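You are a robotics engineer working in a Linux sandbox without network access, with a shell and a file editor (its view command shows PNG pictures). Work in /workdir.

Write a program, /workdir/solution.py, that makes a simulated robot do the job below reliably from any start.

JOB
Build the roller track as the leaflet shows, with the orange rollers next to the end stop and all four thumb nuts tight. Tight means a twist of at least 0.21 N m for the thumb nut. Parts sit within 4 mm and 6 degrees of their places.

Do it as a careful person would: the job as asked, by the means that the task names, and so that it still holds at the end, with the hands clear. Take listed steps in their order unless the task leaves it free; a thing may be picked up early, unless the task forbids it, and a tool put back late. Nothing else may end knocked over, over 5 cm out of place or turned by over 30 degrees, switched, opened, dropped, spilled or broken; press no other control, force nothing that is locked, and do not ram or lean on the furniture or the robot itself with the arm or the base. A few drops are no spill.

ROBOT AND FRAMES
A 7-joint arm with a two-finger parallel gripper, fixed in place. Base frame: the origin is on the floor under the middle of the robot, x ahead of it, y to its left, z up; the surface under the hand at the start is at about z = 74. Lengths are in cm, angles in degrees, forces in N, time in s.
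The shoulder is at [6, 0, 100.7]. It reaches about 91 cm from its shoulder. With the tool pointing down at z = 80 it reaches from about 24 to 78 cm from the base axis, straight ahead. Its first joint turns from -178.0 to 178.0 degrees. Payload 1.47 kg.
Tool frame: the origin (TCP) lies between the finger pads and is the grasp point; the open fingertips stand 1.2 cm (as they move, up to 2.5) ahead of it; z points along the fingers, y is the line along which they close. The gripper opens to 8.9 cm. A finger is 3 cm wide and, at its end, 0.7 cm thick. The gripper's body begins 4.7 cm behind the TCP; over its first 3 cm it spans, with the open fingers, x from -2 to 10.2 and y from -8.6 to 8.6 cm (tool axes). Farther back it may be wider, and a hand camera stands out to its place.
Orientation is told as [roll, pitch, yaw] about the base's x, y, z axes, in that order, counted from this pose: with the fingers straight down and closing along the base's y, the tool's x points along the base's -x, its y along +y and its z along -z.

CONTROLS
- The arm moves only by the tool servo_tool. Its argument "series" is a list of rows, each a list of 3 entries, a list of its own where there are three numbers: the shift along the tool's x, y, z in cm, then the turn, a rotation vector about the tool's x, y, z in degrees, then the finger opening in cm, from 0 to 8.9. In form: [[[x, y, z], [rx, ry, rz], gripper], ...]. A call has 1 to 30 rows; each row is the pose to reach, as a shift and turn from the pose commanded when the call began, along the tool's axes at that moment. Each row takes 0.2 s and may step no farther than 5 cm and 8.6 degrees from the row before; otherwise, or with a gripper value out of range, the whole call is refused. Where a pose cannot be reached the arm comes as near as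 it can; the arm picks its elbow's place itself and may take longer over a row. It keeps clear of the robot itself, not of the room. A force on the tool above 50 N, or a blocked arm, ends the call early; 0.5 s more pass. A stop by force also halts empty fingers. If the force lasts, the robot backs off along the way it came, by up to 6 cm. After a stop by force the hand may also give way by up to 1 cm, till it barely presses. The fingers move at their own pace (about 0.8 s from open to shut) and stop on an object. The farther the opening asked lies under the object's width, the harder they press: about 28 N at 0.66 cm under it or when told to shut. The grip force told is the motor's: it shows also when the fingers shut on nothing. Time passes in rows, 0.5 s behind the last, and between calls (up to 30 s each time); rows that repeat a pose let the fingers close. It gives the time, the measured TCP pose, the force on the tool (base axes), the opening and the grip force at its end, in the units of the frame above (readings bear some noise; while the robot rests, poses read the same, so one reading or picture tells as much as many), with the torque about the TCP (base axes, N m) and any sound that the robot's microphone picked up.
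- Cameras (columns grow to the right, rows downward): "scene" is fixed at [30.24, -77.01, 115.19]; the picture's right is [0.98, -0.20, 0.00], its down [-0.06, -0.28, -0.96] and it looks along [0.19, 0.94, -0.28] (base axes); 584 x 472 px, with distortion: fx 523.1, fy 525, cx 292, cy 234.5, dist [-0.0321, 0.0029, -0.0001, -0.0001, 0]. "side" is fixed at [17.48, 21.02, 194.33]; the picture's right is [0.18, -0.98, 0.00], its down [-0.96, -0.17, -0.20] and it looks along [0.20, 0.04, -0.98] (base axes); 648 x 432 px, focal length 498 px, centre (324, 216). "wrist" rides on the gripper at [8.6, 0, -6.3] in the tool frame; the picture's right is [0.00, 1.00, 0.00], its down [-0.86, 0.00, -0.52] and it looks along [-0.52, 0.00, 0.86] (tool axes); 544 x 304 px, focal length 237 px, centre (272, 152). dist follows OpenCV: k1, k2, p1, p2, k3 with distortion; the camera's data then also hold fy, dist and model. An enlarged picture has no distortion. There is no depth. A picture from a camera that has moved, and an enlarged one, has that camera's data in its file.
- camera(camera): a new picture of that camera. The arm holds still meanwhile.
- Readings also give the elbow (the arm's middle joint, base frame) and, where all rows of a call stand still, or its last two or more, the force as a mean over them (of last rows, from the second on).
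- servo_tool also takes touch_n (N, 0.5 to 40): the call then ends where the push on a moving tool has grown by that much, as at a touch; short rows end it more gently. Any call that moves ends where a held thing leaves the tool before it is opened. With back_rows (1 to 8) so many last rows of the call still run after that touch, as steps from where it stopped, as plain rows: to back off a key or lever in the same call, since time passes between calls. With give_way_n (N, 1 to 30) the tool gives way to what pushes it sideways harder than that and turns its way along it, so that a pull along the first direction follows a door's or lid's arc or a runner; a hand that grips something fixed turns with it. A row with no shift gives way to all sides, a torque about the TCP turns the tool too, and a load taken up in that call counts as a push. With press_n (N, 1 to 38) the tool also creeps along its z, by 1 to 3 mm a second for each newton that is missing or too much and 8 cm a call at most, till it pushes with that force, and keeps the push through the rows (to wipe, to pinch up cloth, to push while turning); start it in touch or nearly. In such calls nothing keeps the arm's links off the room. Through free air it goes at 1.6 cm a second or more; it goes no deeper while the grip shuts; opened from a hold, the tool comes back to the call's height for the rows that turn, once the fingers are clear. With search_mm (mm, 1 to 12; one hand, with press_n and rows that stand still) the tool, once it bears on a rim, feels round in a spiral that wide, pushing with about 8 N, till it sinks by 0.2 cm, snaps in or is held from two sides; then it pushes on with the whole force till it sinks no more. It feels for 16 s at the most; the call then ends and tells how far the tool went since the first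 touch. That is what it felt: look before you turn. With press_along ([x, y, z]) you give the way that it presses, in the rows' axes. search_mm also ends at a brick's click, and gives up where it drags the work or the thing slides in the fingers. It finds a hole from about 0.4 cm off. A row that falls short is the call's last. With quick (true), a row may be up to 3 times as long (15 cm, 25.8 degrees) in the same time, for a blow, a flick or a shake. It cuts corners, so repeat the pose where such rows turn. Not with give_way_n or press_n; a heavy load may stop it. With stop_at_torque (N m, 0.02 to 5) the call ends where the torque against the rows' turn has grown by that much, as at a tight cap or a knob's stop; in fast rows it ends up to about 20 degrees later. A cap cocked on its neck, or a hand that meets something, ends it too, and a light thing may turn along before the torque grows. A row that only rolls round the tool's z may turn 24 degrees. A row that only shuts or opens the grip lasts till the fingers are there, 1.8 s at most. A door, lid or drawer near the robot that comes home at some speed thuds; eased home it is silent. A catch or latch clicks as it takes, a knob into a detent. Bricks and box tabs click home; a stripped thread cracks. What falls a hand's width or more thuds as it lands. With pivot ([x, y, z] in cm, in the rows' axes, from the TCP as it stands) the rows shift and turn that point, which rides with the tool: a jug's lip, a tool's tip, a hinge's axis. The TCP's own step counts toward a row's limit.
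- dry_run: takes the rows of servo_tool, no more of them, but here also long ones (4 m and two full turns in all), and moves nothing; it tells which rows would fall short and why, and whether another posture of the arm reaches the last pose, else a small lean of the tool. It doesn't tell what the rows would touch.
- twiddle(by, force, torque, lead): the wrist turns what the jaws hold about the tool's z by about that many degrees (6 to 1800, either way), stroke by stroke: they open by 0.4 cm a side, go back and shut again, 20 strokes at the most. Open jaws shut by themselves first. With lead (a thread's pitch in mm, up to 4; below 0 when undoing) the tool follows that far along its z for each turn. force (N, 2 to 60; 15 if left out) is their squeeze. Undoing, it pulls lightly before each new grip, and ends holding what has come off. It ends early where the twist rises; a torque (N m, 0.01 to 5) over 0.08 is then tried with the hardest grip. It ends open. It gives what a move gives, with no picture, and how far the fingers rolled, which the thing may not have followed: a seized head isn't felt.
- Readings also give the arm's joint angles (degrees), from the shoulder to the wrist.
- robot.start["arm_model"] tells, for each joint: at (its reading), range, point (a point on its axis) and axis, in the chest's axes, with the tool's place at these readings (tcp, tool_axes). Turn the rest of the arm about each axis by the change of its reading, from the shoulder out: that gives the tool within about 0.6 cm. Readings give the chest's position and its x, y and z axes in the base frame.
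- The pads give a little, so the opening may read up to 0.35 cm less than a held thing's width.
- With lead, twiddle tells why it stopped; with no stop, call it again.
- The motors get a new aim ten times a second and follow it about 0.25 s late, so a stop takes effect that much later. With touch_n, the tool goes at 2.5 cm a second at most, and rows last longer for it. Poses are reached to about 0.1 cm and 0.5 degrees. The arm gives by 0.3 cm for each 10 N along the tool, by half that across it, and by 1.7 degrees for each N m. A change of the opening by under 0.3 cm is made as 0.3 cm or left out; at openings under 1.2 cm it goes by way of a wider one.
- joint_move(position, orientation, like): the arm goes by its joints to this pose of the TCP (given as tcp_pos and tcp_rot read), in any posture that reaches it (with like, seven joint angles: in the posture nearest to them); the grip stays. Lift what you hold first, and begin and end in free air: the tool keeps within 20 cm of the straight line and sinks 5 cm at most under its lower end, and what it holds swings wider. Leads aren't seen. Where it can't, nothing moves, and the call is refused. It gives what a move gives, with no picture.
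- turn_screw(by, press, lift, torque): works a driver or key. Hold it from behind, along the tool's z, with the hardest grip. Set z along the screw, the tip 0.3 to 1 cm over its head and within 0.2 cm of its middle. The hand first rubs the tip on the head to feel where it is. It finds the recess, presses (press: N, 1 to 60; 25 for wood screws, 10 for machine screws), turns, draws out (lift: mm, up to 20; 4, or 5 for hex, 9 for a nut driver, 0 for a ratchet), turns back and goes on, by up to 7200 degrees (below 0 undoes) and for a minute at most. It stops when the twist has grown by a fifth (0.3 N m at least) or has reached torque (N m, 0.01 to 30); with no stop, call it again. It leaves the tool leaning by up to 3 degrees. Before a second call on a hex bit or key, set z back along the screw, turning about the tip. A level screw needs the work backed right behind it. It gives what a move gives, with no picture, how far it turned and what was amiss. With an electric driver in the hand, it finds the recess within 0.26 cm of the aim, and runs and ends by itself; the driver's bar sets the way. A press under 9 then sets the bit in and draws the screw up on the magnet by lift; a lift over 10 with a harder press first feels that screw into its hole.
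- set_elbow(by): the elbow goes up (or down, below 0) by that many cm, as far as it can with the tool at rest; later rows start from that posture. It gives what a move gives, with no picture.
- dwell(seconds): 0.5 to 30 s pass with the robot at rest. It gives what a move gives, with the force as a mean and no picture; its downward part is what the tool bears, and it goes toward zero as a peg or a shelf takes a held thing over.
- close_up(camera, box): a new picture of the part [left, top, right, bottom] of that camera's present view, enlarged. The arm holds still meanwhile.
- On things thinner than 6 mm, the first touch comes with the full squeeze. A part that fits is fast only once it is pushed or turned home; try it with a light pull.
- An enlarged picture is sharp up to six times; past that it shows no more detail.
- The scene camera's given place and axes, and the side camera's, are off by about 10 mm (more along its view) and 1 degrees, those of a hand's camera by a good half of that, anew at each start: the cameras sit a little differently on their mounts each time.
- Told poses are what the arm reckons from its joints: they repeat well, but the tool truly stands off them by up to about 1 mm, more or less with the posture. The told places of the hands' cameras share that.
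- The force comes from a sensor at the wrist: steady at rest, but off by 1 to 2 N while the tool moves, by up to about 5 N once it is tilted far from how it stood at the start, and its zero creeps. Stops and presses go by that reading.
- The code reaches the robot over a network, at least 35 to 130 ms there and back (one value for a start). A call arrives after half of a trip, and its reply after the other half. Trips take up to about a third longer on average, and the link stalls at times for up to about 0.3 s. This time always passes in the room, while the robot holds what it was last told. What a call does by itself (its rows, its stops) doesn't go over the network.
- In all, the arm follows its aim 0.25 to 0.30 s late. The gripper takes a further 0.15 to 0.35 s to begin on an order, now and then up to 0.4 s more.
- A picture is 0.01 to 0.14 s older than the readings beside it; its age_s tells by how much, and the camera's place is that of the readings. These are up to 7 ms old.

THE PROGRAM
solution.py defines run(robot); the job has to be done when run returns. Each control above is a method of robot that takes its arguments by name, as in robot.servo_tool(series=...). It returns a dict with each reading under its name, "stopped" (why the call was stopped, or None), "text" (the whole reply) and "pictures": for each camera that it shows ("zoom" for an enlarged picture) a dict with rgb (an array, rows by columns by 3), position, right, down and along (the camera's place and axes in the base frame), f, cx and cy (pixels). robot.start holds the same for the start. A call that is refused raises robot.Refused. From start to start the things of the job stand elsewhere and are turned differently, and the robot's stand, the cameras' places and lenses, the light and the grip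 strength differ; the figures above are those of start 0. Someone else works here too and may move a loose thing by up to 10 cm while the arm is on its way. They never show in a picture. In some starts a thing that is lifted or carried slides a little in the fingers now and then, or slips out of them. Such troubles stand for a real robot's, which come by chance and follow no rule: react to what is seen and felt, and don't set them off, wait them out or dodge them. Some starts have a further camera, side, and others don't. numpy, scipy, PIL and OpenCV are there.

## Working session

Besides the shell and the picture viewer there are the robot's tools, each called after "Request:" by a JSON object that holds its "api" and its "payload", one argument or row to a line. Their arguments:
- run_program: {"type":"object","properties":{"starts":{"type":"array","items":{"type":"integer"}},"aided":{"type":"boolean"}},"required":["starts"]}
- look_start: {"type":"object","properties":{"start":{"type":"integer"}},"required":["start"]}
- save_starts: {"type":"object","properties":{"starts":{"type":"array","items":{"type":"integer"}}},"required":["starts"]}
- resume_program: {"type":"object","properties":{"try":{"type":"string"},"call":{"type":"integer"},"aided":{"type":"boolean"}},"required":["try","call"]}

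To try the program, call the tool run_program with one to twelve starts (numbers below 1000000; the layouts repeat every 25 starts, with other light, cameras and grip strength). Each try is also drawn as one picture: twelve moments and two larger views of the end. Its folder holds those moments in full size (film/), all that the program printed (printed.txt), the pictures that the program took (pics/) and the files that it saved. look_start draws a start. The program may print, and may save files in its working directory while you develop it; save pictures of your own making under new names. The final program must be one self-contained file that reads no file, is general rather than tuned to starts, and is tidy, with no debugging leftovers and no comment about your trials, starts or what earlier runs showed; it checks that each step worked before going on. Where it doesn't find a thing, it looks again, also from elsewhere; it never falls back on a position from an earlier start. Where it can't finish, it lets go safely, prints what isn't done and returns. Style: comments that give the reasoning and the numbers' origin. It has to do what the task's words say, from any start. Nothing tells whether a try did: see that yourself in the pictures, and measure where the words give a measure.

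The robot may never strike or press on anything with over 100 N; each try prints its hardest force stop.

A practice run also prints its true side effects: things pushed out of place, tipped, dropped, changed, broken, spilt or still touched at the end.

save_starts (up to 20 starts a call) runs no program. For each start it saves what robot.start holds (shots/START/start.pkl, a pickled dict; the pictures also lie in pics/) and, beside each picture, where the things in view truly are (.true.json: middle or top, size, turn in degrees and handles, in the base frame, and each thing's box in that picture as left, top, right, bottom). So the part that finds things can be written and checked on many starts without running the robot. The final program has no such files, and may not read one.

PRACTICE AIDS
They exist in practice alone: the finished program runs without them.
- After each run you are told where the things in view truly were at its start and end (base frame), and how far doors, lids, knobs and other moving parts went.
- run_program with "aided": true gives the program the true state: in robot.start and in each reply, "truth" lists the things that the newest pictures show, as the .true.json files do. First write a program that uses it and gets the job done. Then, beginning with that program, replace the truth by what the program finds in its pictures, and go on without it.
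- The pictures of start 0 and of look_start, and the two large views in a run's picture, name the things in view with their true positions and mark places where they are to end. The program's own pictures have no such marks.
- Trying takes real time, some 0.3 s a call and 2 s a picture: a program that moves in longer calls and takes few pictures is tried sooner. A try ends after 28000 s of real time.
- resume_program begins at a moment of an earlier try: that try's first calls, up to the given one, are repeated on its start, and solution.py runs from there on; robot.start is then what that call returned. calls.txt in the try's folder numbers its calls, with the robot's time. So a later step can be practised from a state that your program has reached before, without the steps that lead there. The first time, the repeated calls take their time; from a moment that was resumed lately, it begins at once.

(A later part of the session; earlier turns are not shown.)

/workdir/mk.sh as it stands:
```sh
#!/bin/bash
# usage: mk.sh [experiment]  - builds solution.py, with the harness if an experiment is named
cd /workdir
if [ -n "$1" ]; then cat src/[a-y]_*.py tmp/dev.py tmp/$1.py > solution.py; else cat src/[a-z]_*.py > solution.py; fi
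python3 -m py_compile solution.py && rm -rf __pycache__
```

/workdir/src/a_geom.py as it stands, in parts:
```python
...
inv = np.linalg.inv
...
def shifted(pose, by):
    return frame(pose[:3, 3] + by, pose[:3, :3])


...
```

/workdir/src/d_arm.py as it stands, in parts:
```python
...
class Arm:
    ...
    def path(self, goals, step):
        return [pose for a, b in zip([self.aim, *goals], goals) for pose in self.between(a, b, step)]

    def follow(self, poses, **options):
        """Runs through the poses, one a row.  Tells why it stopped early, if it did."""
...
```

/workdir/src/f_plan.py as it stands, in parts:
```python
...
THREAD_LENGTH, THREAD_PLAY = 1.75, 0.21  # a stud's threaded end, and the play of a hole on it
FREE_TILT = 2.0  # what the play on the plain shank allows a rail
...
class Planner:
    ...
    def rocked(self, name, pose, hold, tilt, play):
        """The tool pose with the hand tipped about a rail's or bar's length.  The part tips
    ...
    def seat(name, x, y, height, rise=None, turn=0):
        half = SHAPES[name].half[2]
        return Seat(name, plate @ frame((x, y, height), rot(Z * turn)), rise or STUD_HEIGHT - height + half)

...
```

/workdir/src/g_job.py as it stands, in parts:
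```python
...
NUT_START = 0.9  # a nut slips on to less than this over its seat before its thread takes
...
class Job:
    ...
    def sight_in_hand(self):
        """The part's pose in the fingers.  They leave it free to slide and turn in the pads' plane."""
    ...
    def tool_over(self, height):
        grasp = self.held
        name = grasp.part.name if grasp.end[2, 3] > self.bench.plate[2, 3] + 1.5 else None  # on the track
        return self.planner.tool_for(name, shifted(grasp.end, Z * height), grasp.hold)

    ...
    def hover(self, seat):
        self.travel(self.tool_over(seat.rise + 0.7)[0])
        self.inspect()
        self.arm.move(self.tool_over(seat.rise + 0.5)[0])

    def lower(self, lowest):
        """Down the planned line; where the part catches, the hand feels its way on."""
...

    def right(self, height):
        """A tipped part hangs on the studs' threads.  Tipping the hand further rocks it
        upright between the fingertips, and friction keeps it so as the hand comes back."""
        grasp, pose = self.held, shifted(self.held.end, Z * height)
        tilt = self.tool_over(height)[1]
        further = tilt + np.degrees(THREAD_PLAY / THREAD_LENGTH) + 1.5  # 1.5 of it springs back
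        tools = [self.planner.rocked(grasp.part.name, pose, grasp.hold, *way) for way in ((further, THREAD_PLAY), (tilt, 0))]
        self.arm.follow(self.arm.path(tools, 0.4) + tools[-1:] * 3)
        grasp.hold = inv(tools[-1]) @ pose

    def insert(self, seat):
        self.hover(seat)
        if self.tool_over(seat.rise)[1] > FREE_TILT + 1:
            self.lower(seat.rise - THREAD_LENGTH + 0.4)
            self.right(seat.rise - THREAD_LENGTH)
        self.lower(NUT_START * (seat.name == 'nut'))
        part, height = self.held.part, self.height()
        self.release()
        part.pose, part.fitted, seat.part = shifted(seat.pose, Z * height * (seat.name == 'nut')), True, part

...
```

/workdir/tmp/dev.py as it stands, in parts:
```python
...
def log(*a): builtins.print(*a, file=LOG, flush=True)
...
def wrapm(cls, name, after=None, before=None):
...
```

```bash
cd /workdir && cat src/c_vision.py src/e_bench.py
```

```text
# ---------------------------------------------------------------- seeing

class View:
    """An enlarged wrist picture (these have no distortion) and where it was taken."""

    def __init__(self, picture, mount, tool_to_camera, opening):
        self.rgb = picture['rgb'].astype(np.float32)
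        self.size = np.array(self.rgb.shape[1::-1])
        self.focal = picture['f']
        self.centre = np.array([picture['cx'], picture['cy']]) - 0.5  # told from the pixel's corner
        self.told = camera_pose(picture)
        self.tool = self.told @ inv(tool_to_camera)
        self.fingers = placed(self.tool, finger_boxes(opening))
        self.correct(mount)

    def correct(self, mount):
        self.pose = self.told @ mount
        self.eye = self.pose[:3, 3]

    def project(self, points):
        local = (points - self.eye) @ self.pose[:3, :3]
        return self.centre + self.focal * local[..., :2] / np.maximum(local[..., 2:], 0.1)

    def inside(self, pixels, margin=0):
        return ((pixels > margin) & (pixels < self.size - 1 - margin)).all(-1)

    def edges(self, shape, pose, screens):
        """The shape's edge points in this picture: in its own frame, in pixels, the
        normals in the picture and the pixels per cm there."""
        own, tangents = shape.edges(pose, self.eye, self.fingers + list(screens))
        points = apply(pose, own)
        pixels = self.project(points)
        way = unit(self.project(apply(pose, own + 0.01 * tangents)) - pixels)
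        scale = self.focal / np.maximum((points - self.eye) @ self.pose[:3, 2], 0.1)
        keep = self.inside(pixels, 4)
        return own[keep], pixels[keep], way[keep, ::-1] * [1, -1], scale[keep]

    def nearest_edges(self, pixels, normals, span):
        """The sharpest change of colour along each normal, nearer ones preferred, and
        whether it stands out from the grain (about 1 level a pixel)."""
        steps = np.arange(-span - 2, span + 2.1, 0.5)
        at = (pixels[:, None] + steps[:, None] * normals[:, None]).astype(np.float32)
        along = (normals[:, None, ::-1] * [1, -1]).astype(np.float32)
        profile = sum(cv2.remap(self.rgb, at + k * along, None, cv2.INTER_LINEAR,
                                borderMode=cv2.BORDER_REPLICATE) for k in (-1.5, 0, 1.5)) / 3
        slope = 2 * norm(gaussian_filter1d(profile, 2, axis=1, order=1, mode='nearest'), axis=2)
        peak = (slope >= np.roll(slope, 1, 1)) & (slope > np.roll(slope, -1, 1)) & (abs(steps) <= span)
        merit = peak * np.sqrt(slope) * np.exp(-(steps / span) ** 2)
        best, row = np.clip(merit.argmax(1), 1, len(steps) - 2), np.arange(len(pixels))
        a, b, c = slope[row, best - 1], slope[row, best], slope[row, best + 1]
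        offset = steps[best] + 0.25 * np.clip((a - c) / np.minimum(a - 2 * b + c, -1e-6), -1, 1)
        return pixels + offset[:, None] * normals, peak[row, best] & (b > 2.5)


def camera_pose(picture):
    axes = np.array([picture['right'], picture['down'], picture['along']], float).T
    return frame(picture['position'], Rotation.from_matrix(axes).as_matrix())


class Matches:
    """Edge points of a shape paired with the edges found near them in one view."""

    def __init__(self, view, shape, pose, span, screens=()):
        own, pixels, normals, scale = view.edges(shape, pose, screens)
        self.view, self.expected, found = view, len(own), np.zeros(len(own), bool)
        if len(own):
            pixels, found = view.nearest_edges(pixels, normals, max(2.5, span * np.median(scale)))
        self.own, self.pixels, self.normals, self.scale = own[found], pixels[found], normals[found], scale[found]

    def misses(self, pose):
        """How far, in cm, the model's edges lie from those found."""
        return ((self.view.project(apply(pose, self.own)) - self.pixels) * self.normals).sum(1) / self.scale


def varied(pose, axes, change):
    """The pose after a shift along and a turn about the given axes (six numbers)."""
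    return frame(pose[:3, 3] + axes @ change[:3], rot(axes @ change[3:]) @ pose[:3, :3])


def search(shape, pose, views, spans, axes=np.eye(3), screens=(), step=0.12):
    """The pose on a grid (within +-spans) whose edges lie best on the pictures' edges."""
    lever = np.radians(max(shape.half.max() * 0.7, 2.0))
    counts = np.ceil(np.array(spans) * np.repeat([1, lever], 3) / step).astype(int)
    ranges = [np.linspace(-s, s, 2 * n + 1) for s, n in zip(spans, counts)]
    shifts, turns = (np.array(list(itertools.product(*r))) for r in (ranges[:3], ranges[3:]))
    score = np.zeros((len(turns), len(shifts)))
    for view in views:
        own, _, normals, scale = view.edges(shape, pose, screens)
        if len(own) < 5:
            continue
        shrink = min(1.0, 1.5 / (step * np.median(scale)))  # a grid step becomes 1.5 pixels
        small = cv2.resize(view.rgb, None, fx=shrink, fy=shrink, interpolation=cv2.INTER_AREA)
        small = cv2.GaussianBlur(small, (0, 0), 0.7)
        dx, dy = (cv2.Sobel(small, -1, *order) / 8 for order in ((1, 0), (0, 1)))
        # Edge strength across 12 directions, levelled so that a faint edge counts too.
        strength = np.stack([norm(dx * np.cos(a) + dy * np.sin(a), axis=2) for a in np.arange(12) * np.pi / 12])
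        strength = np.pad(strength / (strength + 8), ((0, 0), (1, 1), (1, 1)), constant_values=0.2)
        direction = np.round(np.arctan2(normals[:, 1], normals[:, 0]) * 12 / np.pi).astype(int) % 12
        for k, turn in enumerate(turns):
            points = apply(varied(pose, axes, np.r_[0, 0, 0, turn]), own) + (shifts @ axes.T)[:, None]
            at = np.clip((view.project(points) + 0.5) * shrink + 1, 0, np.array(strength.shape[:0:-1]) - 1).astype(int)
            score[k] += strength[direction, at[..., 1], at[..., 0]].sum(1)
    # Where the pictures cannot tell, the pose stays as it was.
    score *= 1 - 0.01 * norm(shifts, axis=1) - 0.01 * lever * norm(turns, axis=1)[:, None]
    if not score.any():
        return pose
    k, j = np.unravel_index(score.argmax(), score.shape)
    return varied(pose, axes, np.r_[shifts[j], turns[k]])


def refine(shape, pose, views, leeway, axes=np.eye(3), screens=()):
    """Fits the edges to a fraction of a pixel.  `leeway` tells how far each of the six
    freedoms may plausibly be off (0: not at all).  Gives the pose and the share of its
    edge points that were found where it puts them."""
    leeway, first = np.array(leeway, float), pose
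    free = np.eye(6)[leeway > 0] * leeway
    change = np.zeros(len(free))
    for span in (0.2, 0.12, 0.07):
        matches = [Matches(view, shape, pose, span, screens) for view in views]

        def misses(values):
            trial = varied(first, axes, values @ free)
            return np.concatenate([m.misses(trial) for m in matches] + [0.03 * values])

        change = least_squares(misses, change, loss='cauchy', f_scale=span / 3, max_nfev=15).x
        pose = varied(first, axes, change @ free)
    good = sum((abs(m.misses(pose)) < np.maximum(0.04, 0.9 / m.scale)).sum() for m in matches)
    return pose, good / max(sum(m.expected for m in matches), 25)


def reconcile(sightings, plate):
    """A first guess at the plate and the mount, from where each view saw the plate."""
    marks = skin([box(-15, 15, -8, 8, 0, 1)], 15)

    def unpack(values):
        return varied(plate, np.eye(3), np.r_[values[6:9], 0, 0, values[9]]), frame(values[:3], rot(values[3:6]))

    def misses(values):
        trial, mount = unpack(values)
        return np.concatenate([apply(told @ mount @ seen - trial, marks).ravel() for told, seen in sightings]
                              + [0.03 * values[:6]])

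    return unpack(least_squares(misses, np.zeros(10), loss='soft_l1', f_scale=0.05).x)


def calibrate(views, plate, mount):
    """Solves for the camera's true mount and the level plate's pose together."""
    def unpack(values):
        new_mount = mount @ frame(values[:3], rot(values[3:6]))
        for view in views:
            view.correct(new_mount)
        return varied(plate, np.eye(3), np.r_[values[6:9], 0, 0, values[9]]), new_mount

    def misses(values):
        trial = unpack(values)[0]
        return np.concatenate([m.misses(trial) for m in matches] + [0.03 * values[:6]])

    unpack(np.zeros(10))
    for span in (0.3, 0.15, 0.08):
        matches = [Matches(view, PLATE, plate, span) for view in views]
        solution = least_squares(misses, np.zeros(10), loss='cauchy', f_scale=span / 3, max_nfev=20)
        plate, mount = unpack(solution.x)
    return plate, mount, np.median(abs(solution.fun))


def colour_mask(view, name):
    """Where the picture has a part's colour.  Hue and saturation hold in light and shade;
    the wood lies at hue 25 to 30 with a saturation of 0.4 to 0.5."""
    hue, saturation, value = cv2.split(cv2.cvtColor(cv2.GaussianBlur(view.rgb, (0, 0), 0.8) / 255, cv2.COLOR_RGB2HSV))
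    wood = (abs(hue - 28) < 10) & (abs(saturation - 0.46) < 0.15)
    bright = value / (np.median(value[wood]) if wood.mean() > 0.03 else 0.5)
    masks = {'rail': (abs(hue - 220) < 20) & (saturation > 0.3),
             'bar': (abs(hue - 46) < 10) & (saturation > 0.55),
             'orange roller': (abs(hue - 15.5) < 5.5) & (saturation > 0.63),
             'end stop': (abs(wrap(hue + 1)) < 10) & (saturation > 0.45),
             'steel roller': (saturation < 0.27) & (bright > 0.4),
             'sleeve': (saturation < 0.22) & (bright > 1.15),
             'nut': (saturation < 0.27) & (bright < 0.72)}
    return masks[name].astype(np.float32)


CELL = 0.2  # of the maps seen from above


class Map:
    """The views' colour masks laid onto a level plane, as if seen from straight above."""

    def __init__(self, views, low, high):
        self.views, self.low = views, np.array(low[:2], float)
        self.grid = np.stack(np.meshgrid(*[np.arange(a, b, CELL) for a, b in zip(low[:2], high[:2])]), -1)

    def of(self, name, height):
        points = np.dstack([self.grid, np.full(self.grid.shape[:2], height)])
        total, weights = np.zeros((2, *self.grid.shape[:2]), np.float32)
        for view in self.views:
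            pixels = view.project(points)
            weight = view.inside(pixels) * (unit(view.eye - points)[..., 2] ** 6)  # steep views count most
            free = np.ones(view.rgb.shape[:2], np.float32)
            for finger in view.fingers:
                cv2.fillConvexPoly(free, cv2.convexHull(view.project(skin([finger], 9)).astype(np.int32)), 0)
            pixels = pixels.astype(np.float32)
            weight *= cv2.remap(free, pixels, None, cv2.INTER_NEAREST)
            total += weight * cv2.remap(colour_mask(view, name), pixels, None, cv2.INTER_LINEAR)
            weights += weight
        return total / np.maximum(weights, 1e-6)

    def peaks(self, image, length, width, bore, count):
        """Places and headings at which a patch of this size (a ring, given a bore) is
        filled and its surroundings are not."""
        reach = int(np.hypot(length, width) / 2 / CELL) + 6
        u, v = np.meshgrid(*[np.arange(-reach, reach + 1) * CELL] * 2)
        best, heading = np.full(image.shape, -1.0), np.zeros(image.shape)
        for angle in [0] if bore else np.arange(0, 180, max(2.5, 60 / length)):
            c, s = np.cos(np.radians(angle)), np.sin(np.radians(angle))
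            if bore:
                out = np.maximum(np.hypot(u, v) - width / 2, bore - np.hypot(u, v))
            else:
                out = np.maximum(abs(c * u + s * v) - length / 2, abs(c * v - s * u) - width / 2)
            inner, outer = out < -0.1, (out > 0.2) & (out < 0.9)
            score = cv2.filter2D(image, -1, (inner / inner.sum() - outer / outer.sum()).astype(np.float32),
                                 borderType=cv2.BORDER_REPLICATE)
            heading[score > best] = angle
            best = np.maximum(best, score)
        found = []
        while len(found) < count and best.max() > 0.4:
            at = np.unravel_index(best.argmax(), best.shape)
            found.append((self.grid[at], heading[at], best[at]))
            local = (self.grid - self.grid[at]) @ rot(Z * heading[at])[:2, :2]
            best[(abs(local) < [0.9 * length, 0.9 * width]).all(-1)] = -1
        return found


def find_plate(views, bench):
    """The plate's pose by its white arrow, or None."""
    for view in views:
        plan = Map([view], view.eye - 70, view.eye + 70)
        count, labels = cv2.connectedComponents((plan.of('sleeve', bench + PLATE_THICKNESS) > 0.5).astype(np.uint8))
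        for label in np.flatnonzero(abs(np.bincount(labels.ravel()) * CELL ** 2 - 42) < 16):  # the arrow's area
            points = plan.grid[labels == label]
            middle = points.mean(0)
            way = np.linalg.svd(points - middle, full_matrices=False)[2][0]
            along, across = (points - middle) @ way, (points - middle) @ [-way[1], way[0]]
            if abs(np.ptp(along) - 19.5) > 3 or abs(np.ptp(across) - 5.2) > 1.5:
                continue
            way *= np.sign(along[abs(across) > 1.5].mean())  # the barbs lie towards the head
            # The arrow's centre of area lies 1.5 behind the plate's middle.
            pose = frame([*(middle + 1.5 * way), bench + PLATE_THICKNESS], rot(Z * bearing(way)))
            pose, quality = match_plate([view], pose)
            if quality > 0.45:
                return pose
    return None


def match_plate(views, pose):
    """The plate as these views alone show it, whatever the mount's error."""
    pose = search(PLATE, pose, views, (2.1, 2.1, 1.5, 0, 0, 2), step=0.3)
    pose = search(PLATE, pose, views, (0.3, 0.3, 0.45, 0, 0, 0.6), step=0.15)
    return refine(PLATE, pose, views, (1, 1, 1, 1, 1, 1))


class Part:
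    def __init__(self, name, pose):
        self.name, self.pose, self.shape = name, pose, SHAPES[name]
        self.fitted = False  # whether it is in its place on the track

    @property
    def place(self):
        return self.pose[:3, 3]

    def boxes(self, pose=None):
        if self.name in ROLLERS:  # four slats make an octagon
            own = [(frame(axes=rot(X * 45 * k)), np.array([7.35, 1.3, 0.5])) for k in range(4)]
            own.append(box(-9.3, 9.3, -0.25, 0.25, -0.25, 0.25))
        else:
            own = [(frame(), self.shape.half)]
        return placed(self.pose if pose is None else pose, own)


# ---------------------------------------------------------------- knowing the bench

# For each part: length, width and bore of the patch of colour that it shows from above.
PATCHES = {'rail': (33, 2.0, 0), 'bar': (33, 2.2, 0), 'end stop': (12, 1.6, 0),
           'steel roller': (14.5, 2.7, 0), 'orange roller': (14.5, 2.7, 0),
           'sleeve': (2.0, 2.0, 0.3), 'nut': (3.0, 3.0, 0.3)}
BENCH_TOP = box(-60, 60, -27.5, 30, -4, -PLATE_THICKNESS)  # around the plate, as far as parts may lie
# The leaflet is 42 wide and leans back by 30 degrees; this is all the room it may take up.
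LEAFLET = frame((-2, 12.5, -PLATE_THICKNESS), rot(-X * 30)) @ frame((0, 10, 16)), np.array([28.0, 10, 16])
FIXTURES = [BENCH_TOP, LEAFLET, box(-17, 17, -10, 10, -PLATE_THICKNESS, 0),
            *[box(x - 0.4, x + 0.4, y - 0.4, y + 0.4, 0, STUD_HEIGHT) for x, y in STUDS],
            *[box(13.5, 16.5, 4.0 * side, 6.7 * side, 0, 2.6) for side in (-1, 1)]]  # the stop's brackets
TRAY = box(-6.7, 6.7, -2.7, 2.7, -ROLLER_RADIUS - TRAY_THICKNESS, -ROLLER_RADIUS)  # under each roller


class Bench:
    """Where the plate and the parts are."""

    def __init__(self, arm):
        self.arm = arm
        self.level = 74.0  # as told; the calibration measures it
        self.plate = None
        self.parts = []
        self.grooves = []  # the places of the rollers' tray

    def local(self, points):
        return apply(inv(self.plate), points)

    def loose(self, name):
        return [part for part in self.parts if part.name == name and not part.fitted]

    def obstacles(self, without=None):
        tray = [piece for groove in self.grooves for piece in placed(groove, [TRAY])]
        return (placed(self.plate, FIXTURES) + tray
                + [piece for part in self.parts if part is not without for piece in part.boxes()])

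    def free_places(self, part):
        """Where a part can be laid down with room around it, those in easiest reach first."""
        if part.name in ROLLERS:  # anywhere but in the tray it would roll off
            poses, room = self.grooves, 0.5
            things = [piece for other in self.parts for piece in other.boxes()]
        else:
            poses = [self.plate @ frame((x, y, part.shape.half[2] - PLATE_THICKNESS), rot(Z * turn))
                     for x in range(-42, 43, 3) for y in range(-23, 2, 3) for turn in (0, 90)]
            poses = [pose for pose in poses if self.local(apply(pose, skin(part.boxes(np.eye(4)), 99)))[:, 1].min() > -25]
            things, room = self.obstacles()[1:], 2.5
        poses = sorted(poses, key=lambda pose: abs(norm((pose[:3, 3] - self.arm.shoulder)[:2]) - 50))
        return [pose for pose in poses if clearances(skin(part.boxes(pose), 1.5), things, room).min() >= room]

    def locate_plate(self):
        arm = self.arm
        arm.opening = 0.8  # nearly shut, the fingers hide least
        arm.move(shifted(arm.aim, Z * max(2, self.level + 42 - arm.aim[2, 3])))
        for k, heading in enumerate((10, -30, 50, -70, 90, 30, -10, -50, 70)):
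            target = np.r_[(arm.shoulder + 52 * rot(Z * heading)[:, 0])[:2], self.level]
            (arm.move if k else arm.unwind)(arm.facing(target, 52))
            plate = find_plate(arm.overview(), self.level)
            if plate is not None:
                return self.calibrate(frame([*plate[:2, 3], self.level + PLATE_THICKNESS],
                                            rot(Z * bearing(plate[:3, 0]))))
        raise Trouble('the base plate is not to be seen')

    def calibrate(self, plate):
        """The plate is seen from eight sides; only the true mount makes all views agree."""
        arm, views, sightings = self.arm, [], []
        for along, distance, swing, pitch in ((-14, 36, 0, 25), (4, 34, 100, 28), (-4, 27, 70, 0),
                                              (-10, 26, 0, 0), (10, 26, 0, 0), (4, 27, -70, 0),
                                              (-4, 34, -100, 28), (14, 36, 0, 25)):
            arm.move(arm.facing(apply(plate, along * X), distance, swing, pitch))
            pair = [arm.close_up(placed(plate, [box(0, x, -11, 11, 0, 3)])) for x in (-18, 18)]
            seen, quality = match_plate(pair, plate)
            if quality > 0.45:
                views += pair
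                sightings.append((pair[0].told, inv(pair[0].pose) @ seen))
        if len(sightings) < 5:
            raise Trouble('the base plate was not seen well enough')
        self.plate, arm.mount, miss = calibrate(views, *reconcile(sightings, plate))
        self.level = self.plate[2, 3] - PLATE_THICKNESS
        if miss > 0.06:  # twice what a good calibration leaves
            raise Trouble('the views of the base plate disagree')

    def recognise(self, views):
        """Brings the loose parts up to date: those in sight are checked, missing ones sought."""
        for part in [part for part in self.parts if not part.fitted]:
            screens = self.obstacles(part)
            top = apply(part.pose, [Z * part.shape.half[2]])
            if any(view.inside(view.project(top), 15) & ~hidden(top, view.eye, view.fingers + screens) for view in views):
                pose, quality = self.measure(part, views)
                if quality < 0.45:
                    self.parts.remove(part)
        corners = apply(self.plate, skin([BENCH_TOP], 999))
        plan = Map(views, corners.min(0), corners.max(0))
        for name, shape in SHAPES.items():
            missing = COUNTS[name] - sum(part.name == name for part in self.parts)
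            if missing:
                height = self.level + (TRAY_THICKNESS + ROLLER_RADIUS if name in ROLLERS else 2 * shape.half[2])
                peaks = plan.peaks(plan.of(name, height), *PATCHES[name], COUNTS[name] + 6)
                found = [self.examine(name, views, *peak) for peak in peaks]
                for merit, part in sorted(found, key=lambda entry: -entry[0]):
                    if merit > 1.15 and missing and self.vacant(part):
                        self.parts.append(part)
                        missing -= 1
                        if name in ROLLERS and all(gap(part.pose, groove)[0] > 2 for groove in self.grooves):
                            self.grooves.append(part.pose)

    def examine(self, name, views, place, heading, colour):
        """A patch of colour as a part, and how well colour and edges bear that out (0 to 2)."""
        raised = name in ROLLERS or (abs(self.local([*place, 0])[:2]) < [17, 10]).all()
        part = Part(name, frame([*place, self.level + raised * TRAY_THICKNESS + SHAPES[name].half[2]],
                                rot(Z * heading)))
        if not self.vacant(part):
            return 0, part
        spans = (0.6, 0.6, 0, 0, 0, 0) if name in RINGS else (1.5, 0.9, 0, 0, 0, 3)
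        part.pose = search(part.shape, part.pose, views, spans, part.pose[:3, :3], step=0.15)
        part.pose, quality = self.measure(part, views)
        return (colour + quality) * (quality > 0.45), part

    def vacant(self, part):
        """Whether a part can lie there: on the bench, and not inside something known."""
        x, y, _ = self.local(part.place)
        things = self.obstacles(part)[1:]
        return abs(x) < 60 and -27.5 < y < 30 and clearances(part.place[None], things).min() > 0.5

    def measure(self, part, views, rise=0.0):
        leeway = (1, 1, rise, 0, 0, 0 if part.name in RINGS else 2)
        return refine(part.shape, part.pose, views, leeway, screens=self.obstacles(part)[1:])
```

```bash
cd /workdir && cat src/f_plan.py tmp/dev.py tmp/x0.py tmp/x8.py tmp/p.sh; ls tmp runs
```

```text
# ---------------------------------------------------------------- choosing a grasp

PINCH = 0.9  # held no deeper than this, a rail or bar can rock between the fingertips
# For each part: its width between the pads; how far over its middle the fingers' depth is
# counted from; the depths to try, best first; and how far from its middle it may be held.
GRIPS = {'rail': (2.0, RAIL_HEIGHT / 2, (2.4, PINCH), 4), 'bar': (2.2, BAR_HEIGHT / 2, (1.35, PINCH), 4),
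         'end stop': (1.6, STOP_HEIGHT / 2, (1.9,), 2),
         'steel roller': (2.7, 0, (0.85, 0.6, 0.4), 6), 'orange roller': (2.7, 0, (0.85, 0.6, 0.4), 6),
         'sleeve': (2.0, SLEEVE_HEIGHT / 2, (2.0,), 0), 'nut': (2.9, NUT_HEIGHT / 2, (1.3,), 0)}
LONG = ('rail', 'bar')  # these go onto two studs at once
THREAD_LENGTH, THREAD_PLAY = 1.75, 0.21  # a stud's threaded end, and the play of a hole on it
FREE_TILT = 2.0  # what the play on the plain shank allows a rail
NUT_OPENING = 3.8


class Seat:
    """A place for a part, and how far above it the part is clear of everything."""

    def __init__(self, name, pose, rise):
        self.name, self.pose, self.rise = name, pose, rise
        self.part = None


class Grasp:
    """`hold` is the part's pose in the tool frame; `start` and `end` are its poses when it is
    taken and let go, as the hand sees them (a round part looks the same from many sides)."""

    def __init__(self, part, hold, start, end, opening):
        self.part, self.hold, self.start, self.end = part, hold, start, end
        self.opening, self.width = opening, GRIPS[part.name][0]
        self.bias, self.quality = np.eye(4), 1.0  # of the camera's first sight of it in the fingers


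def holds(name):
    """The ways to hold a part, plainest first: (cost, hold, depth).  A pitch keeps the pads flat on it."""
    width, anchor, depths, farthest = GRIPS[name]
    ways = []
    for pitch, offset, depth in itertools.product(range(-40, 41, 5), range(-farthest, farthest + 1, 2), depths):
        axes = tool_axes(0, pitch)
        past = (depth - 1.6 * abs(axes[2, 0])) / -axes[2, 2]  # the pad's lower corner is at that depth
        tool = frame([offset, 0, anchor] - (fingertip(width) - past) * axes[:, 2], axes)
        if past > -0.3 + 0.6 * (name not in ROLLERS):
            ways.append((abs(pitch) / 20 + abs(offset) / 3 + 0.7 * depths.index(depth), inv(tool), depth))
    return sorted(ways, key=lambda way: way[0])


def likenesses(name, pose):
    """The poses in which a part would look just the same, and how awkward each is."""
    turns = range(0, 360, 15) if name in RINGS else (0, 180)
    rolls = sorted(range(-30, 31, 5), key=abs) if name in ROLLERS else (0,)
    return [(abs(roll) / 15, pose @ frame(axes=rot(Z * turn) @ rot(X * roll))) for roll in rolls for turn in turns]


def hand_skin(opening):
    return np.vstack([skin(finger_boxes(opening), 0.8), HAND_SKIN])


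class Planner:
    def __init__(self, arm, bench):
        self.arm, self.bench = arm, bench

    def rocked(self, name, pose, hold, tilt, play):
        """The tool pose with the hand tipped about a rail's or bar's length.  The part tips
        along as far as its play on the studs allows; for the rest it rocks in the fingers."""
        half, along = SHAPES[name].half[2], self.bench.plate[:3, 0]
        engaged = np.clip(self.bench.plate[2, 3] + STUD_HEIGHT - pose[2, 3] + half, 0, 2 * half)
        allowed = min(tilt, np.degrees(np.arctan2(play, engaged)))
        part = turned(pose, along * allowed, pose[:3, 3] + Z * (engaged / 2 - half))
        return turned(part @ inv(hold), along * (tilt - allowed), apply(part, Z * (half - PINCH / 2)))

    def tool_for(self, name, pose, hold):
        """The tool pose that has a part at this pose, and the tilt that this takes where the
        far studs lie beyond the upright hand's reach."""
        if name not in LONG:
            return pose @ inv(hold), 0
        for tilt in np.arange(0, 25, 0.25):
            tool = self.rocked(name, pose, hold, tilt, THREAD_PLAY)
            if self.arm.spare(tool) > 0.3 + np.clip((tilt - FREE_TILT) / 3, 0, 1):  # rocking takes some room
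                break
        return tool, tilt

    def strain(self, tools, hand, obstacles):
        """How awkward it is to be at these poses; inf if the arm can't or the hand would touch."""
        if min(map(self.arm.spare, tools)) < 0.3 or not self.arm.reaches(tools[0], 0.3):
            return np.inf
        room = np.ones(len(obstacles))
        for tool in tools:
            room = np.minimum(room, clearances(apply(tool, hand), obstacles))
            if room.min() < 0.12:
                return np.inf
        return (4 * (np.maximum(0.6 - room, 0) ** 2).sum() + (self.arm.swing(tools[0]) / 130) ** 4
                + max(0, 1 - self.arm.spare(tools[0])))

    def stance(self, seat, hold, opening, obstacles, most_tilt, limit):
        """The cheapest way to have the hand at a seat, back out and lift: (cost, part's pose)."""
        hand, best = hand_skin(opening), None
        ways = likenesses(seat.name, seat.pose)
        for cost, alike in sorted(ways, key=lambda way: way[0] + abs(self.arm.swing(way[1] @ inv(hold))) / 1000):
            if cost >= limit:
                break
            tools, tilts = zip(*[self.tool_for(seat.name if most_tilt else None, shifted(alike, Z * up), hold)
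                                 for up in (0, 1.2, seat.rise + 0.7)])
            if tilts[-1] <= most_tilt:
                cost += min(tilts[-1], 4) / 2
                cost += self.strain([*tools, tools[0] @ frame(-1.2 * Z), tools[0] @ frame(-4 * Z)], hand, obstacles)
                if cost < limit:
                    limit, best = cost, alike
        return (np.inf, None) if best is None else (limit, best)

    def grasp(self, part, seat, on_track=True, limit=10.0):
        """The best grasp for bringing the part to the seat, or None."""
        obstacles, width, best = self.bench.obstacles(part), GRIPS[part.name][0], None
        for cost, hold, depth in holds(part.name):
            if cost >= limit:
                break
            most_tilt = on_track * (20 if depth == PINCH else FREE_TILT)
            placing, end = self.stance(seat, hold, width + 0.6, obstacles, most_tilt, limit - cost)
            for extra, opening in ((0, width + 1.2), (0.4, width + 0.6)) if end is not None else ():
                total = cost + placing + extra
                taking, start = self.stance(Seat(part.name, part.pose, 3.3), hold, opening, obstacles, 0, limit - total)
                if start is not None:
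                    limit = total + taking
                    best = Grasp(part, hold, start, end, opening)
        return best

    def stroke(self, seat):
        """Tool poses 4 degrees apart that turn a seated nut clockwise by 88 to 152 degrees.
        At a far stud the hand leans, so it has to swing about the stud, not its own axis."""
        obstacles, hand = self.bench.obstacles(seat.part), hand_skin(NUT_OPENING)
        away = self.arm.outward(seat.pose[:3, 3])
        for half, (_, hold, _) in ((half, way) for way in holds('nut') for half in (76, 60, 44)):
            for middle in (0, 20, -20, 40, -40):
                tools = [frame(seat.pose[:3, 3], rot(Z * (away + middle - turn))) @ inv(hold)
                         for turn in range(-half, half + 1, 4)]
                if all(self.strain([tool, shifted(tool, Z), shifted(tool, Z) @ frame(-3 * Z)], hand, obstacles) < 2.5
                       for tool in tools[::-2]):
                    return tools
        raise Trouble('there is no room to turn the nut')


def leaflet_steps(plate):
    """The seats in the leaflet's order; of each kind the far ones come first."""
    def seat(name, x, y, height, rise=None, turn=0):
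        half = SHAPES[name].half[2]
        return Seat(name, plate @ frame((x, y, height), rot(Z * turn)), rise or STUD_HEIGHT - height + half)

    sleeves, bars = RAIL_HEIGHT + SLEEVE_HEIGHT / 2, RAIL_HEIGHT + SLEEVE_HEIGHT + BAR_HEIGHT / 2
    return [*[seat('rail', 0, y, RAIL_HEIGHT / 2) for y in (STUD_Y, -STUD_Y)],
            *[seat('steel roller' if k < 4 else 'orange roller', x, 0, ROLLER_AXIS_HEIGHT,
                   RAIL_HEIGHT - ROLLER_AXIS_HEIGHT + ROLLER_RADIUS, 90) for k, x in enumerate(SLOTS)],
            seat('end stop', STUD_X, 0, STOP_HEIGHT / 2, 2.6, 90),
            *[seat('sleeve', x, y, sleeves) for x, y in STUDS],
            *[seat('bar', 0, y, bars) for y in (STUD_Y, -STUD_Y)],
            *[seat('nut', x, y, bars + (BAR_HEIGHT + NUT_HEIGHT) / 2) for x, y in STUDS]]

# ================= development harness
import pickle, time, os, traceback
np.set_printoptions(suppress=True, precision=2, linewidth=200)
NAMES={'slotted side rail':'rail','guide bar':'bar','steel roller':'steel roller','brake roller':'orange roller','spacer sleeve':'sleeve','end stop':'end stop','thumb nut':'nut'}
import builtins
LOG = open('log.txt', 'w')
def log(*a): builtins.print(*a, file=LOG, flush=True)
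def say(*a): log('SAY', *a); builtins.print(*a)
def print(*a): say(f'[{SPY[0].n+BASE[0]}]', *a)
class Spy:
    def __init__(s, robot):
        s.r = robot; s.start = robot.start; s.Refused = robot.Refused; s.n = 0; s.truth = None; s.job = None; s.t = 0
    def __getattr__(s, k):
        f = getattr(s.r, k)
        def call(**kw):
            r = f(**kw); s.n += 1
            if r.get('truth') is not None: s.truth = r['truth']
            if 'tcp_pos' in r:
                s.t = r['time_s']
                P = s.job.bench.plate if s.job else None
                p = np.array(r['tcp_pos']) if P is None else apply(inv(P), r['tcp_pos'])
                o = {a: b for a, b in kw.items() if a not in ('series','position','orientation','like','press_along')}
                extra = [l.split('; the commanded')[0] for l in r['text'].split('\n') if not l.startswith('joints allow') and l.split(':')[0] not in ('time_s','mean force','tcp_pos','tcp_rot','force','moment','gripper_width','grip_force','joint angles','elbow','chest position','chest axes')]
                log(f"  #{s.n+BASE[0]} t{s.t:.0f} {k[:5]} {len(kw.get('series', []))} {o or ''} p{p} F{r['force']} M{r['moment']} w{r['gripper_width']} g{r['grip_force']} J{np.round(r['joint angles']).astype(int).tolist()}", '|'.join(extra)[:260])
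                if 'heard' in r['text']: say(f'[{s.n+BASE[0]}]', [l for l in extra if 'heard' in l])
            return r
        return call
def pv(pose): return f'{pose[:3,3]} {rotvec(pose[:3,:3])}'
def overlay(tag, shape, pose, view):
    im = view.rgb.astype(np.uint8).copy()
    im = cv2.resize(im, None, fx=1.5, fy=1.5)
    for p in view.edges(shape, pose, [])[1]: cv2.circle(im, tuple(((p + 0.5) * 1.5).astype(int)), 1, (0, 255, 0), -1)
    cv2.imwrite(f'ov_{SPY[0].n+BASE[0]:04d}_{tag}.jpg', im[..., ::-1])
def wrapm(cls, name, after=None, before=None):
    f = getattr(cls, name)
    def g(self, *a, **k):
        if before: before(self, *a, **k)
        t = time.process_time()
        r = f(self, *a, **k)
        CPU[0] = time.process_time() - t
        if after: after(self, r, *a, **k)
        return r
    setattr(cls, name, g)
SPY = [None]; LAST = [None]; CPU = [0]; BASE = [0]
wrapm(Arm, 'close_up', lambda s, r, *a: LAST.__setitem__(0, r))
def true_of(name, place):
    T = [t for t in (SPY[0].truth or []) if NAMES.get(t['name']) == name]
    if not T: return ''
    t = min(T, key=lambda t: norm(np.array(t['centre']) - place))
    return f"TRUE{np.array(t['centre']) - place} yaw{t['yaw']} tilt{t['tilt']}" if norm(np.array(t['centre']) - place) < 3 or name != 'nut' else ''
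def _insp(s, r):
    g = s.held; d = inv(g.hold) @ r[0] @ g.bias
    log('INSPECT', g.part.name, pv(d), f'q{r[1]:.2f}', true_of(g.part.name, (LAST[0].tool @ g.hold)[:3,3]))
    overlay('hand', g.part.shape, LAST[0].tool @ r[0], LAST[0])
wrapm(Job, 'sight_in_hand', _insp)
def _meas(s, r, part, views, rise=0, **k):
    if len(views) == 1:
        log('MEASURE', part.name, 'fitted' if part.fitted else 'loose', pv(inv(part.pose) @ r[0]), f'q{r[1]:.2f}', true_of(part.name, part.place))
        overlay('seat' if part.fitted else 'hover', part.shape, r[0], views[0])
wrapm(Bench, 'measure', _meas)
wrapm(Bench, 'recognise', lambda s, r, v: log('RECOGNISE', len(s.parts), f'cpu{CPU[0]:.1f}'))
wrapm(Job, 'lower', lambda s, r, lowest: log('LOWER', f'h{s.height():.2f}', (inv(s.held.end) @ s.arm.pose @ s.held.hold)[:2,3]))
def _plan(s, g, part, *a, **k):
    if g is None: log('PLAN', part.name, 'NONE', f'cpu{CPU[0]:.1f}'); return
    t = inv(g.hold); a = s.arm
    log(f"PLAN {part.name} at {s.bench.local(part.place)} p{np.degrees(np.arcsin(t[2,0])):.0f} tip{apply(t,[0,0,2.5])} r{np.degrees(np.arcsin(g.start[2,1])):.0f}/{np.degrees(np.arcsin(g.end[2,1])):.0f} sw{a.swing(g.start@t):.0f}/{a.swing(g.end@t):.0f} o{g.opening} cpu{CPU[0]:.1f}")
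wrapm(Planner, 'grasp', _plan)
wrapm(Planner, 'stroke', lambda s, r, seat: log('STROKE', 4*(len(r)-1), f'p{np.degrees(np.arcsin(r[0][2,0])):.0f} sw{s.arm.swing(r[0]):.0f} cpu{CPU[0]:.1f}'))
def _complete(s, seat):
    log('====', seat.name, s.bench.local(seat.pose[:3,3])); save(s)
wrapm(Job, 'complete', None, _complete)
def save(job):
    r = job.arm.robot
    st = {k: v for k, v in r.start.items() if k != 'truth'}
    b = job.bench
    d = dict(start=st, arm={k: v for k, v in job.arm.__dict__.items() if k != 'robot'}, plate=b.plate, level=b.level, grooves=b.grooves,
             parts=[{k: v for k, v in p.__dict__.items() if k != 'shape'} for p in b.parts])
    pickle.dump(d, open(f'state_{r.n + BASE[0]}.pkl', 'wb')); log('STATE', r.n + BASE[0])
def load(robot, path):
    d = pickle.load(open(path, 'rb')); BASE[0] = int(path.split('_')[-1][:-4])
    spy = Spy(robot); spy.start = d['start']; job = Job(spy); spy.job = job; SPY[0] = spy
    job.arm.__dict__.update(d['arm']); b = job.bench; b.plate, b.level = d['plate'], d['level']
    b.grooves = d['grooves'] if 'grooves' in d else [shifted(t[0], Z*1.75) for t in d['tray']]
    for p in d['parts']:
        if isinstance(p, tuple): p = dict(name=p[0], pose=p[1], fitted=p[2])
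        b.parts.append(Part(p['name'], p['pose'])); b.parts[-1].__dict__.update(p)
    job.seats = leaflet_steps(b.plate)
    for seat in job.seats:
        for p in b.parts:
            if p.fitted and p.name == seat.name and norm(p.place - seat.pose[:3,3]) < 1.2: seat.part = p
    return job
def fresh(robot):
    spy = Spy(robot); job = Job(spy); spy.job = job; SPY[0] = spy
    return job
def run(robot):
    fresh(robot).run()
def run(robot):
    job = load(robot, '/workdir/runs/021_start3/state_58.pkl')
    for seat in job.seats[:1]+job.seats[9:11]+job.seats[13:14]: job.complete(seat)
#!/bin/bash
# p.sh pattern [n] : print the newest run's log from the pattern on
f=$(ls -d /workdir/runs/*${S:+_start$S} | tail -1)/log.txt
awk -v p="$1" '$0~p{f=1} f' $f | head -${2:-60} | cut -c1-${3:-330}
runs:
002_start0
003_start0
004_start5
005_start5
006_start1
006_start2
007_start0
007_start3
007_start4
007_start5
007_start6
007_start8
008_start10
008_start11
008_start3
008_start4
008_start7
008_start9
009_start10
010_start10
011_start10
012_start10
012_start2
012_start3
012_start9
013_start2
014_start2
015_start2
016_start2
017_start2
018_start2
019_start2
020_start2
021_start3
022_start3
023_start3
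024_start3
025_start3
026_start3

tmp:
ba.py
ba2.py
ba_lin.py
col.py
dev.py
e1.py
e2.py
e_job0.py
g.png
g2.png
grid.py
lib.py
m_scene.png
m_side.png
m_wrist.png
mont.py
o1.txt
o2.txt
p.sh
parts0.pkl
parts1.pkl
parts10.pkl
parts11.pkl
parts2.pkl
parts3.pkl
parts4.pkl
parts5.pkl
parts6.pkl
parts7.pkl
parts8.pkl
parts9.pkl
rect.py
rect2.py
show.py
t1.py
t10.py
t11.py
t12.py
t13.py
t14.py
t2.py
t3.py
t4.py
t5.py
t6.py
t7.py
t8.py
t9.py
tr.py
v0.py
vis0.py
x0.py
x1.py
x2.py
x3.py
x4.py
x5.npy
x5.py
x6.py
x7.py
x8.py
xlib.py
```

```bash
cd /workdir && tmp/p.sh '====' 80 300; ls runs/026_start3 runs/026_start3/film
```

```text
==== rail [0.  8.5 1.8]
STATE 58
  #59 t76 servo 26  p[-21.94  -6.12  26.22] F[0.0, 0.1, -0.1] M[-0.01, 0.0, 0.0] w3.25 g0.1 J[67, 26, -49, 97, 32, 37, -20] 
RECOGNISE 19 cpu1.7
PLAN rail at [-23.57  -2.35   1.  ] p-0 tip[0.  0.  0.9] r0/0 sw-26/85 o3.2 cpu2.6
  #64 t85 servo 18  p[-23.54  -2.39   8.31] F[0.1, -0.1, -0.3] M[0.01, 0.01, 0.0] w3.25 g0.1 J[36, 70, -38, 36, 35, 81, 16] 
MEASURE rail loose [0.   0.02 0.  ] [0.   0.   0.05] q0.97 TRUE[ 0.1  -0.1  -0.02] yaw-1.0 tilt0
  #66 t86 servo 4  p[-23.56  -2.39   7.92] F[0.0, 0.1, -0.1] M[-0.02, 0.0, 0.0] w3.25 g0.1 J[36, 70, -38, 36, 35, 81, 16] 
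  #67 t90 servo 12 {'touch_n': 5} p[-23.62  -2.35   4.37] F[0.1, 0.4, -0.2] M[-0.06, 0.01, 0.0] w3.25 g0.2 J[37, 72, -36, 39, 36, 76, 15] 
  #68 t91 servo 4  p[-23.6   -2.35   4.38] F[-0.1, -0.1, -0.1] M[-0.05, 0.05, 0.01] w2.01 g27.9 J[37, 72, -36, 39, 36, 76, 15] 
INSPECT rail [0.09 0.03 0.07] [-0.29 -0.44  0.23] q1.00 TRUE[ 0.14 -0.07 -0.  ] yaw-1.0 tilt0
  #70 t98 servo 30  p[-0.06  7.41 15.67] F[0.1, 0.4, -2.4] M[-0.07, 0.01, -0.01] w2.01 g28.1 J[17, 59, -29, 46, 26, 67, -94] 
  #71 t99 servo 2  p[-0.05  7.41 15.7 ] F[0.0, 0.3, -2.3] M[-0.05, 0.0, -0.01] w2.01 g28.0 J[17, 59, -29, 46, 26, 67, -94] 
INSPECT rail [ 0. -0. -0.] [ 0.11 -0.   -0.06] q1.00 TRUE[-0.01 -0.    0.01] yaw90.0 tilt13
  #73 t101 servo 4  p[-0.01  7.3  15.51] F[0.2, 0.2, -2.3] M[-0.03, 0.02, 0.0] w2.01 g28.0 J[17, 58, -29, 47, 26, 67, -94] 
  #74 t104 servo 13 {'touch_n': 5} p[ 0.06  7.47 14.01] F[0.6, 0.3, -2.2] M[-0.06, 0.08, -0.25] w2.01 g27.6 J[17, 60, -28, 46, 26, 66, -94] stopped in row 11: the force on the tool changed by as much as was asked
  #75 t105 servo 5 {'press_n': 7} p[ 0.06  7.48 14.  ] F[-4.9, -0.6, 5.4] M[-0.05, 0.27, -0.26] w2.01 g28.1 J[17, 60, -28, 46, 26, 66, -94] 
INSPECT rail [-0.01 -0.   -0.01] [ 0.17  0.21 -0.21] q1.00 TRUE[ 0.05 -0.02  0.02] yaw90.0 tilt13
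  #77 t107 servo 6 {'touch_n': 5} p[ 0.07  7.55 13.92] F[1.6, 0.6, -2.2] M[-0.13, 0.12, -0.27] w2.01 g28.1 J[17, 60, -28, 47, 25, 65, -94] stopped in row 4: the force on the tool changed by as much as was asked
  #78 t108 servo 5 {'press_n': 7} p[ 0.07  7.53 13.91] F[-1.5, 0.3, 5.6] M[-0.1, 0.24, -0.29] w2.01 g28.2 J[17, 59, -28, 48, 25, 65, -94] 
INSPECT rail [-0.01  0.    0.  ] [ 0.5   0.21 -0.27] q1.00 TRUE[-0.03 -0.01 -0.  ] yaw90.0 tilt12
runs/026_start3:
calls.txt
film
film.png
log.txt
ov_0065_hover.jpg
ov_0069_hand.jpg
ov_0072_hand.jpg
ov_0076_hand.jpg
ov_0079_hand.jpg
pics
printed.txt
solution.py
state_58.pkl

runs/026_start3/film:
00_70s.png
01_76s.png
02_76s.png
03_85s.png
04_85s.png
05_91s.png
06_91s.png
07_98s.png
08_98s.png
09_104s.png
10_104s.png
11_109s.png
```

View /workdir/start0/pics/000_scene.png

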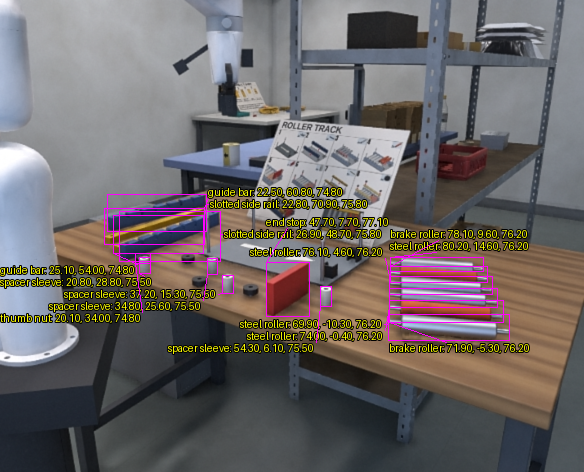

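```bash
cd /workdir && cat tmp/x7.py; grep -v MEASURE runs/025_start3/log.txt | tail -40 | cut -c1-260
```

```text
def run(robot):
    job = fresh(robot)
    job.bench.locate_plate()
    job.survey()
    job.bench.tray=[(shifted(p.pose,-Z*1.75),np.array([6.7,2.7,0.4])) for p in job.bench.parts if p.name in ROLLERS]
    say(len(job.bench.parts)); save(job)
  #1 t76 servo 26  p[-21.96  -6.17  26.18] F[0.1, 0.1, 0.0] M[-0.01, 0.0, 0.0] w3.25 g0.1 J[67, 26, -50, 97, 33, 37, -20] 
PLAN rail at [-23.59  -2.37   1.  ] c2.3 p-0 s0 r0/0 sw-26/85 o3.2
  #6 t82 servo 18  p[-23.52  -2.38   8.44] F[0.2, 0.1, -0.3] M[-0.02, 0.02, -0.01] w3.25 g0.1 J[36, 70, -38, 36, 36, 81, 16] 
  #8 t84 servo 4  p[-23.56  -2.41   7.99] F[0.3, 0.2, 0.2] M[-0.04, 0.05, 0.0] w3.25 g0.1 J[36, 70, -38, 37, 36, 81, 16] 
  #9 t87 servo 12 {'touch_n': 5} p[-23.62  -2.33   4.49] F[0.3, 0.3, 0.0] M[-0.05, 0.04, 0.0] w3.25 g0.2 J[37, 72, -37, 39, 36, 76, 15] 
  #10 t89 servo 4  p[-23.61  -2.33   4.5 ] F[0.2, 0.1, 0.0] M[-0.07, 0.07, -0.02] w2.01 g28.0 J[37, 72, -37, 39, 36, 76, 15] 
INSPECT rail [0.04 0.03 0.03] [-0.07 -0.09 -0.04] q1.00 armerr [ 0.03 -0.02 -0.03] [ 0.02 -0.11 -0.42] TRUE[ 0.06 -0.15 -0.04] yaw-1.0 tilt0
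  #12 t96 servo 30  p[-0.01  7.48 15.72] F[0.1, 0.4, -2.5] M[-0.07, 0.0, -0.01] w2.01 g28.1 J[17, 59, -30, 45, 27, 68, -94] 
  #13 t97 servo 1  p[-0.01  7.48 15.72] F[0.1, 0.4, -2.5] M[-0.06, -0.01, -0.01] w2.01 g27.9 J[17, 59, -30, 46, 27, 68, -94] 
INSPECT rail [0.05 0.03 0.03] [-0.03 -0.12 -0.03] q0.99 armerr [0.02 0.04 0.03] [ 0.14  0.12 -0.01] TRUE[ 0.01 -0.08 -0.03] yaw90.0 tilt13
  #15 t98 servo 4  p[-0.04  7.38 15.38] F[0.1, 0.1, -2.4] M[-0.01, 0.0, 0.0] w2.01 g27.6 J[18, 58, -30, 47, 27, 66, -95] 
  #16 t101 servo 10 {'touch_n': 15} p[-0.03  7.49 15.06] F[-8.6, -0.4, 8.7] M[-0.12, 0.44, -0.05] w2.01 g27.8 J[17, 59, -30, 46, 26, 67, -94] 
h9.0 o0.0 t13.0 F[ 0.49 -8.7  11.1 ] w2.01 lag[-0.03 -0.17  0.84] [-0.08 -0.3   9.88] 12.5 q1.00 False
  #18 t103 servo 8 {'touch_n': 25} p[ 0.    7.69 13.8 ] F[-12.3, -0.8, 3.2] M[-0.03, 0.66, -0.06] w2.01 g27.7 J[16, 62, -29, 42, 26, 68, -94] 
h8.4 o0.4 t13.25 F[  0.89 -12.4    5.6 ] w2.01 lag[ 0.   -0.52  0.17] [-0.07 -0.22  8.61] 8.9 q1.00 False
  #20 t105 servo 6 {'touch_n': 25} p[ 0.01  8.17 13.58] F[-12.8, -0.2, 2.0] M[-0.08, 0.56, -0.09] w2.08 g27.2 J[14, 65, -28, 38, 26, 70, -93] 
h8.3 o0.9 t13.25 F[  0.29 -12.9    4.4 ] w2.08 lag[ 0.01 -0.56  0.05] [-0.07  0.08  8.21] 0.1 q0.97 False
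  #22 t107 servo 7 {'touch_n': 25} p[ 0.01  8.04 13.56] F[-0.3, -0.2, -0.4] M[-0.02, 0.01, -0.09] w2.08 g28.0 J[17, 61, -29, 45, 27, 66, -94] 
h8.3 o0.2 t13.25 F[ 0.3 -0.4  2. ] w2.08 lag[0.01 0.01 0.03] [-0.05  0.04  8.21] 1.3 q0.93 False
  #24 t119 servo 5 {'press_n': 9, 'press_along': [-2.803260625436038e-17, -0.2292003909224141, 0.9733792584604483], 'search_mm': 4} p[0.11 7.99 5.57] F[0.1, 0.1, -2.1] M[-0.01, 0.01, 0.14] w2.08 g27.6 J[16, 66, -26, 49, 27, 57, -96] the tool went since the fir
['chest position: [0.01, 0.01, 100.7]', 'chest axes: [[1.0, 0.0, -0.0001], [0.0, 1.0, 0.0], [0.0001, 0.0, 1.0]]']
search F[0.  0.  0.3] w2.08 lag[0. 0. 0.] [ 0.01 -0.06  0.2 ] 1.9 q0.94 False
  #26 t121 servo 7 {'touch_n': 10} p[0.03 8.02 5.4 ] F[-1.8, -0.4, 4.3] M[0.1, 0.17, 0.23] w2.08 g28.0 J[16, 67, -26, 48, 27, 58, -94] 
h-0.3 o0.0 t11.75 F[ 0.5 -1.9  6.7] w2.08 lag[0.03 0.01 0.45] [-0.03 -0.03  0.05] 1.7 q0.94 False
  #28 t124 servo 4  p[0.03 8.02 5.41] F[0.1, 0.1, -0.5] M[-0.02, 0.0, -0.01] w2.6 g0.1 J[16, 67, -26, 48, 27, 58, -94] 
  #29 t126 servo 6  p[0.01 7.19 8.83] F[-0.2, 0.0, -0.6] M[-0.01, -0.05, 0.0] w2.6 g0.1 J[17, 62, -26, 52, 25, 60, -94] 
CHECK rail [-0.   -0.01 -0.02] [0.   0.   0.04] q0.97 TRUE[ 0.03 -0.14 -0.02] yaw90.0 tilt0
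```

```bash
cd /workdir && python3 - <<'E'
import re
s=open('src/g_job.py').read()
a=s.index('    def right(self, height):'); b=s.index("        self.lower(NUT_START")
s=s[:a]+'''    def hook(self, seat, tilt):
        """A tipped part goes onto the studs' threads until it wedges.  Tipping the hand further
        rocks it upright between the fingertips, and friction keeps it so as the hand comes back."""
        self.lower(seat.rise - min(THREAD_PLAY / np.radians(tilt), THREAD_LENGTH) + 0.1)
        grasp, height = self.held, self.height()
        pose, tilt = shifted(grasp.end, Z * height), self.tool_over(height)[1]
        further = tilt + np.degrees(THREAD_PLAY / (seat.rise - height)) + 1.5  # 1.5 of it springs back
        tools = [self.planner.rocked(seat.name, pose, grasp.hold, *way) for way in ((further, THREAD_PLAY), (tilt, 0))]
        for tool in tools:
            self.arm.follow(self.arm.path([tool], 0.4) + [tool] * 2)
        grasp.hold = inv(tools[-1]) @ pose

    def insert(self, seat):
        self.hover(seat)
        tilt = self.tool_over(seat.rise)[1]
        if tilt > FREE_TILT + 1:
            self.hook(seat, tilt)
'''+s[b:]
open('src/g_job.py','w').write(s)
E
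cat >> tmp/dev.py <<'E'
wrapm(Job, 'hook', lambda s, r, seat, tilt: (log('HOOK', tilt, f'h{s.height():.2f}'), s.sight_in_hand()))
E
./mk.sh x8
```

```text
(no output)
```

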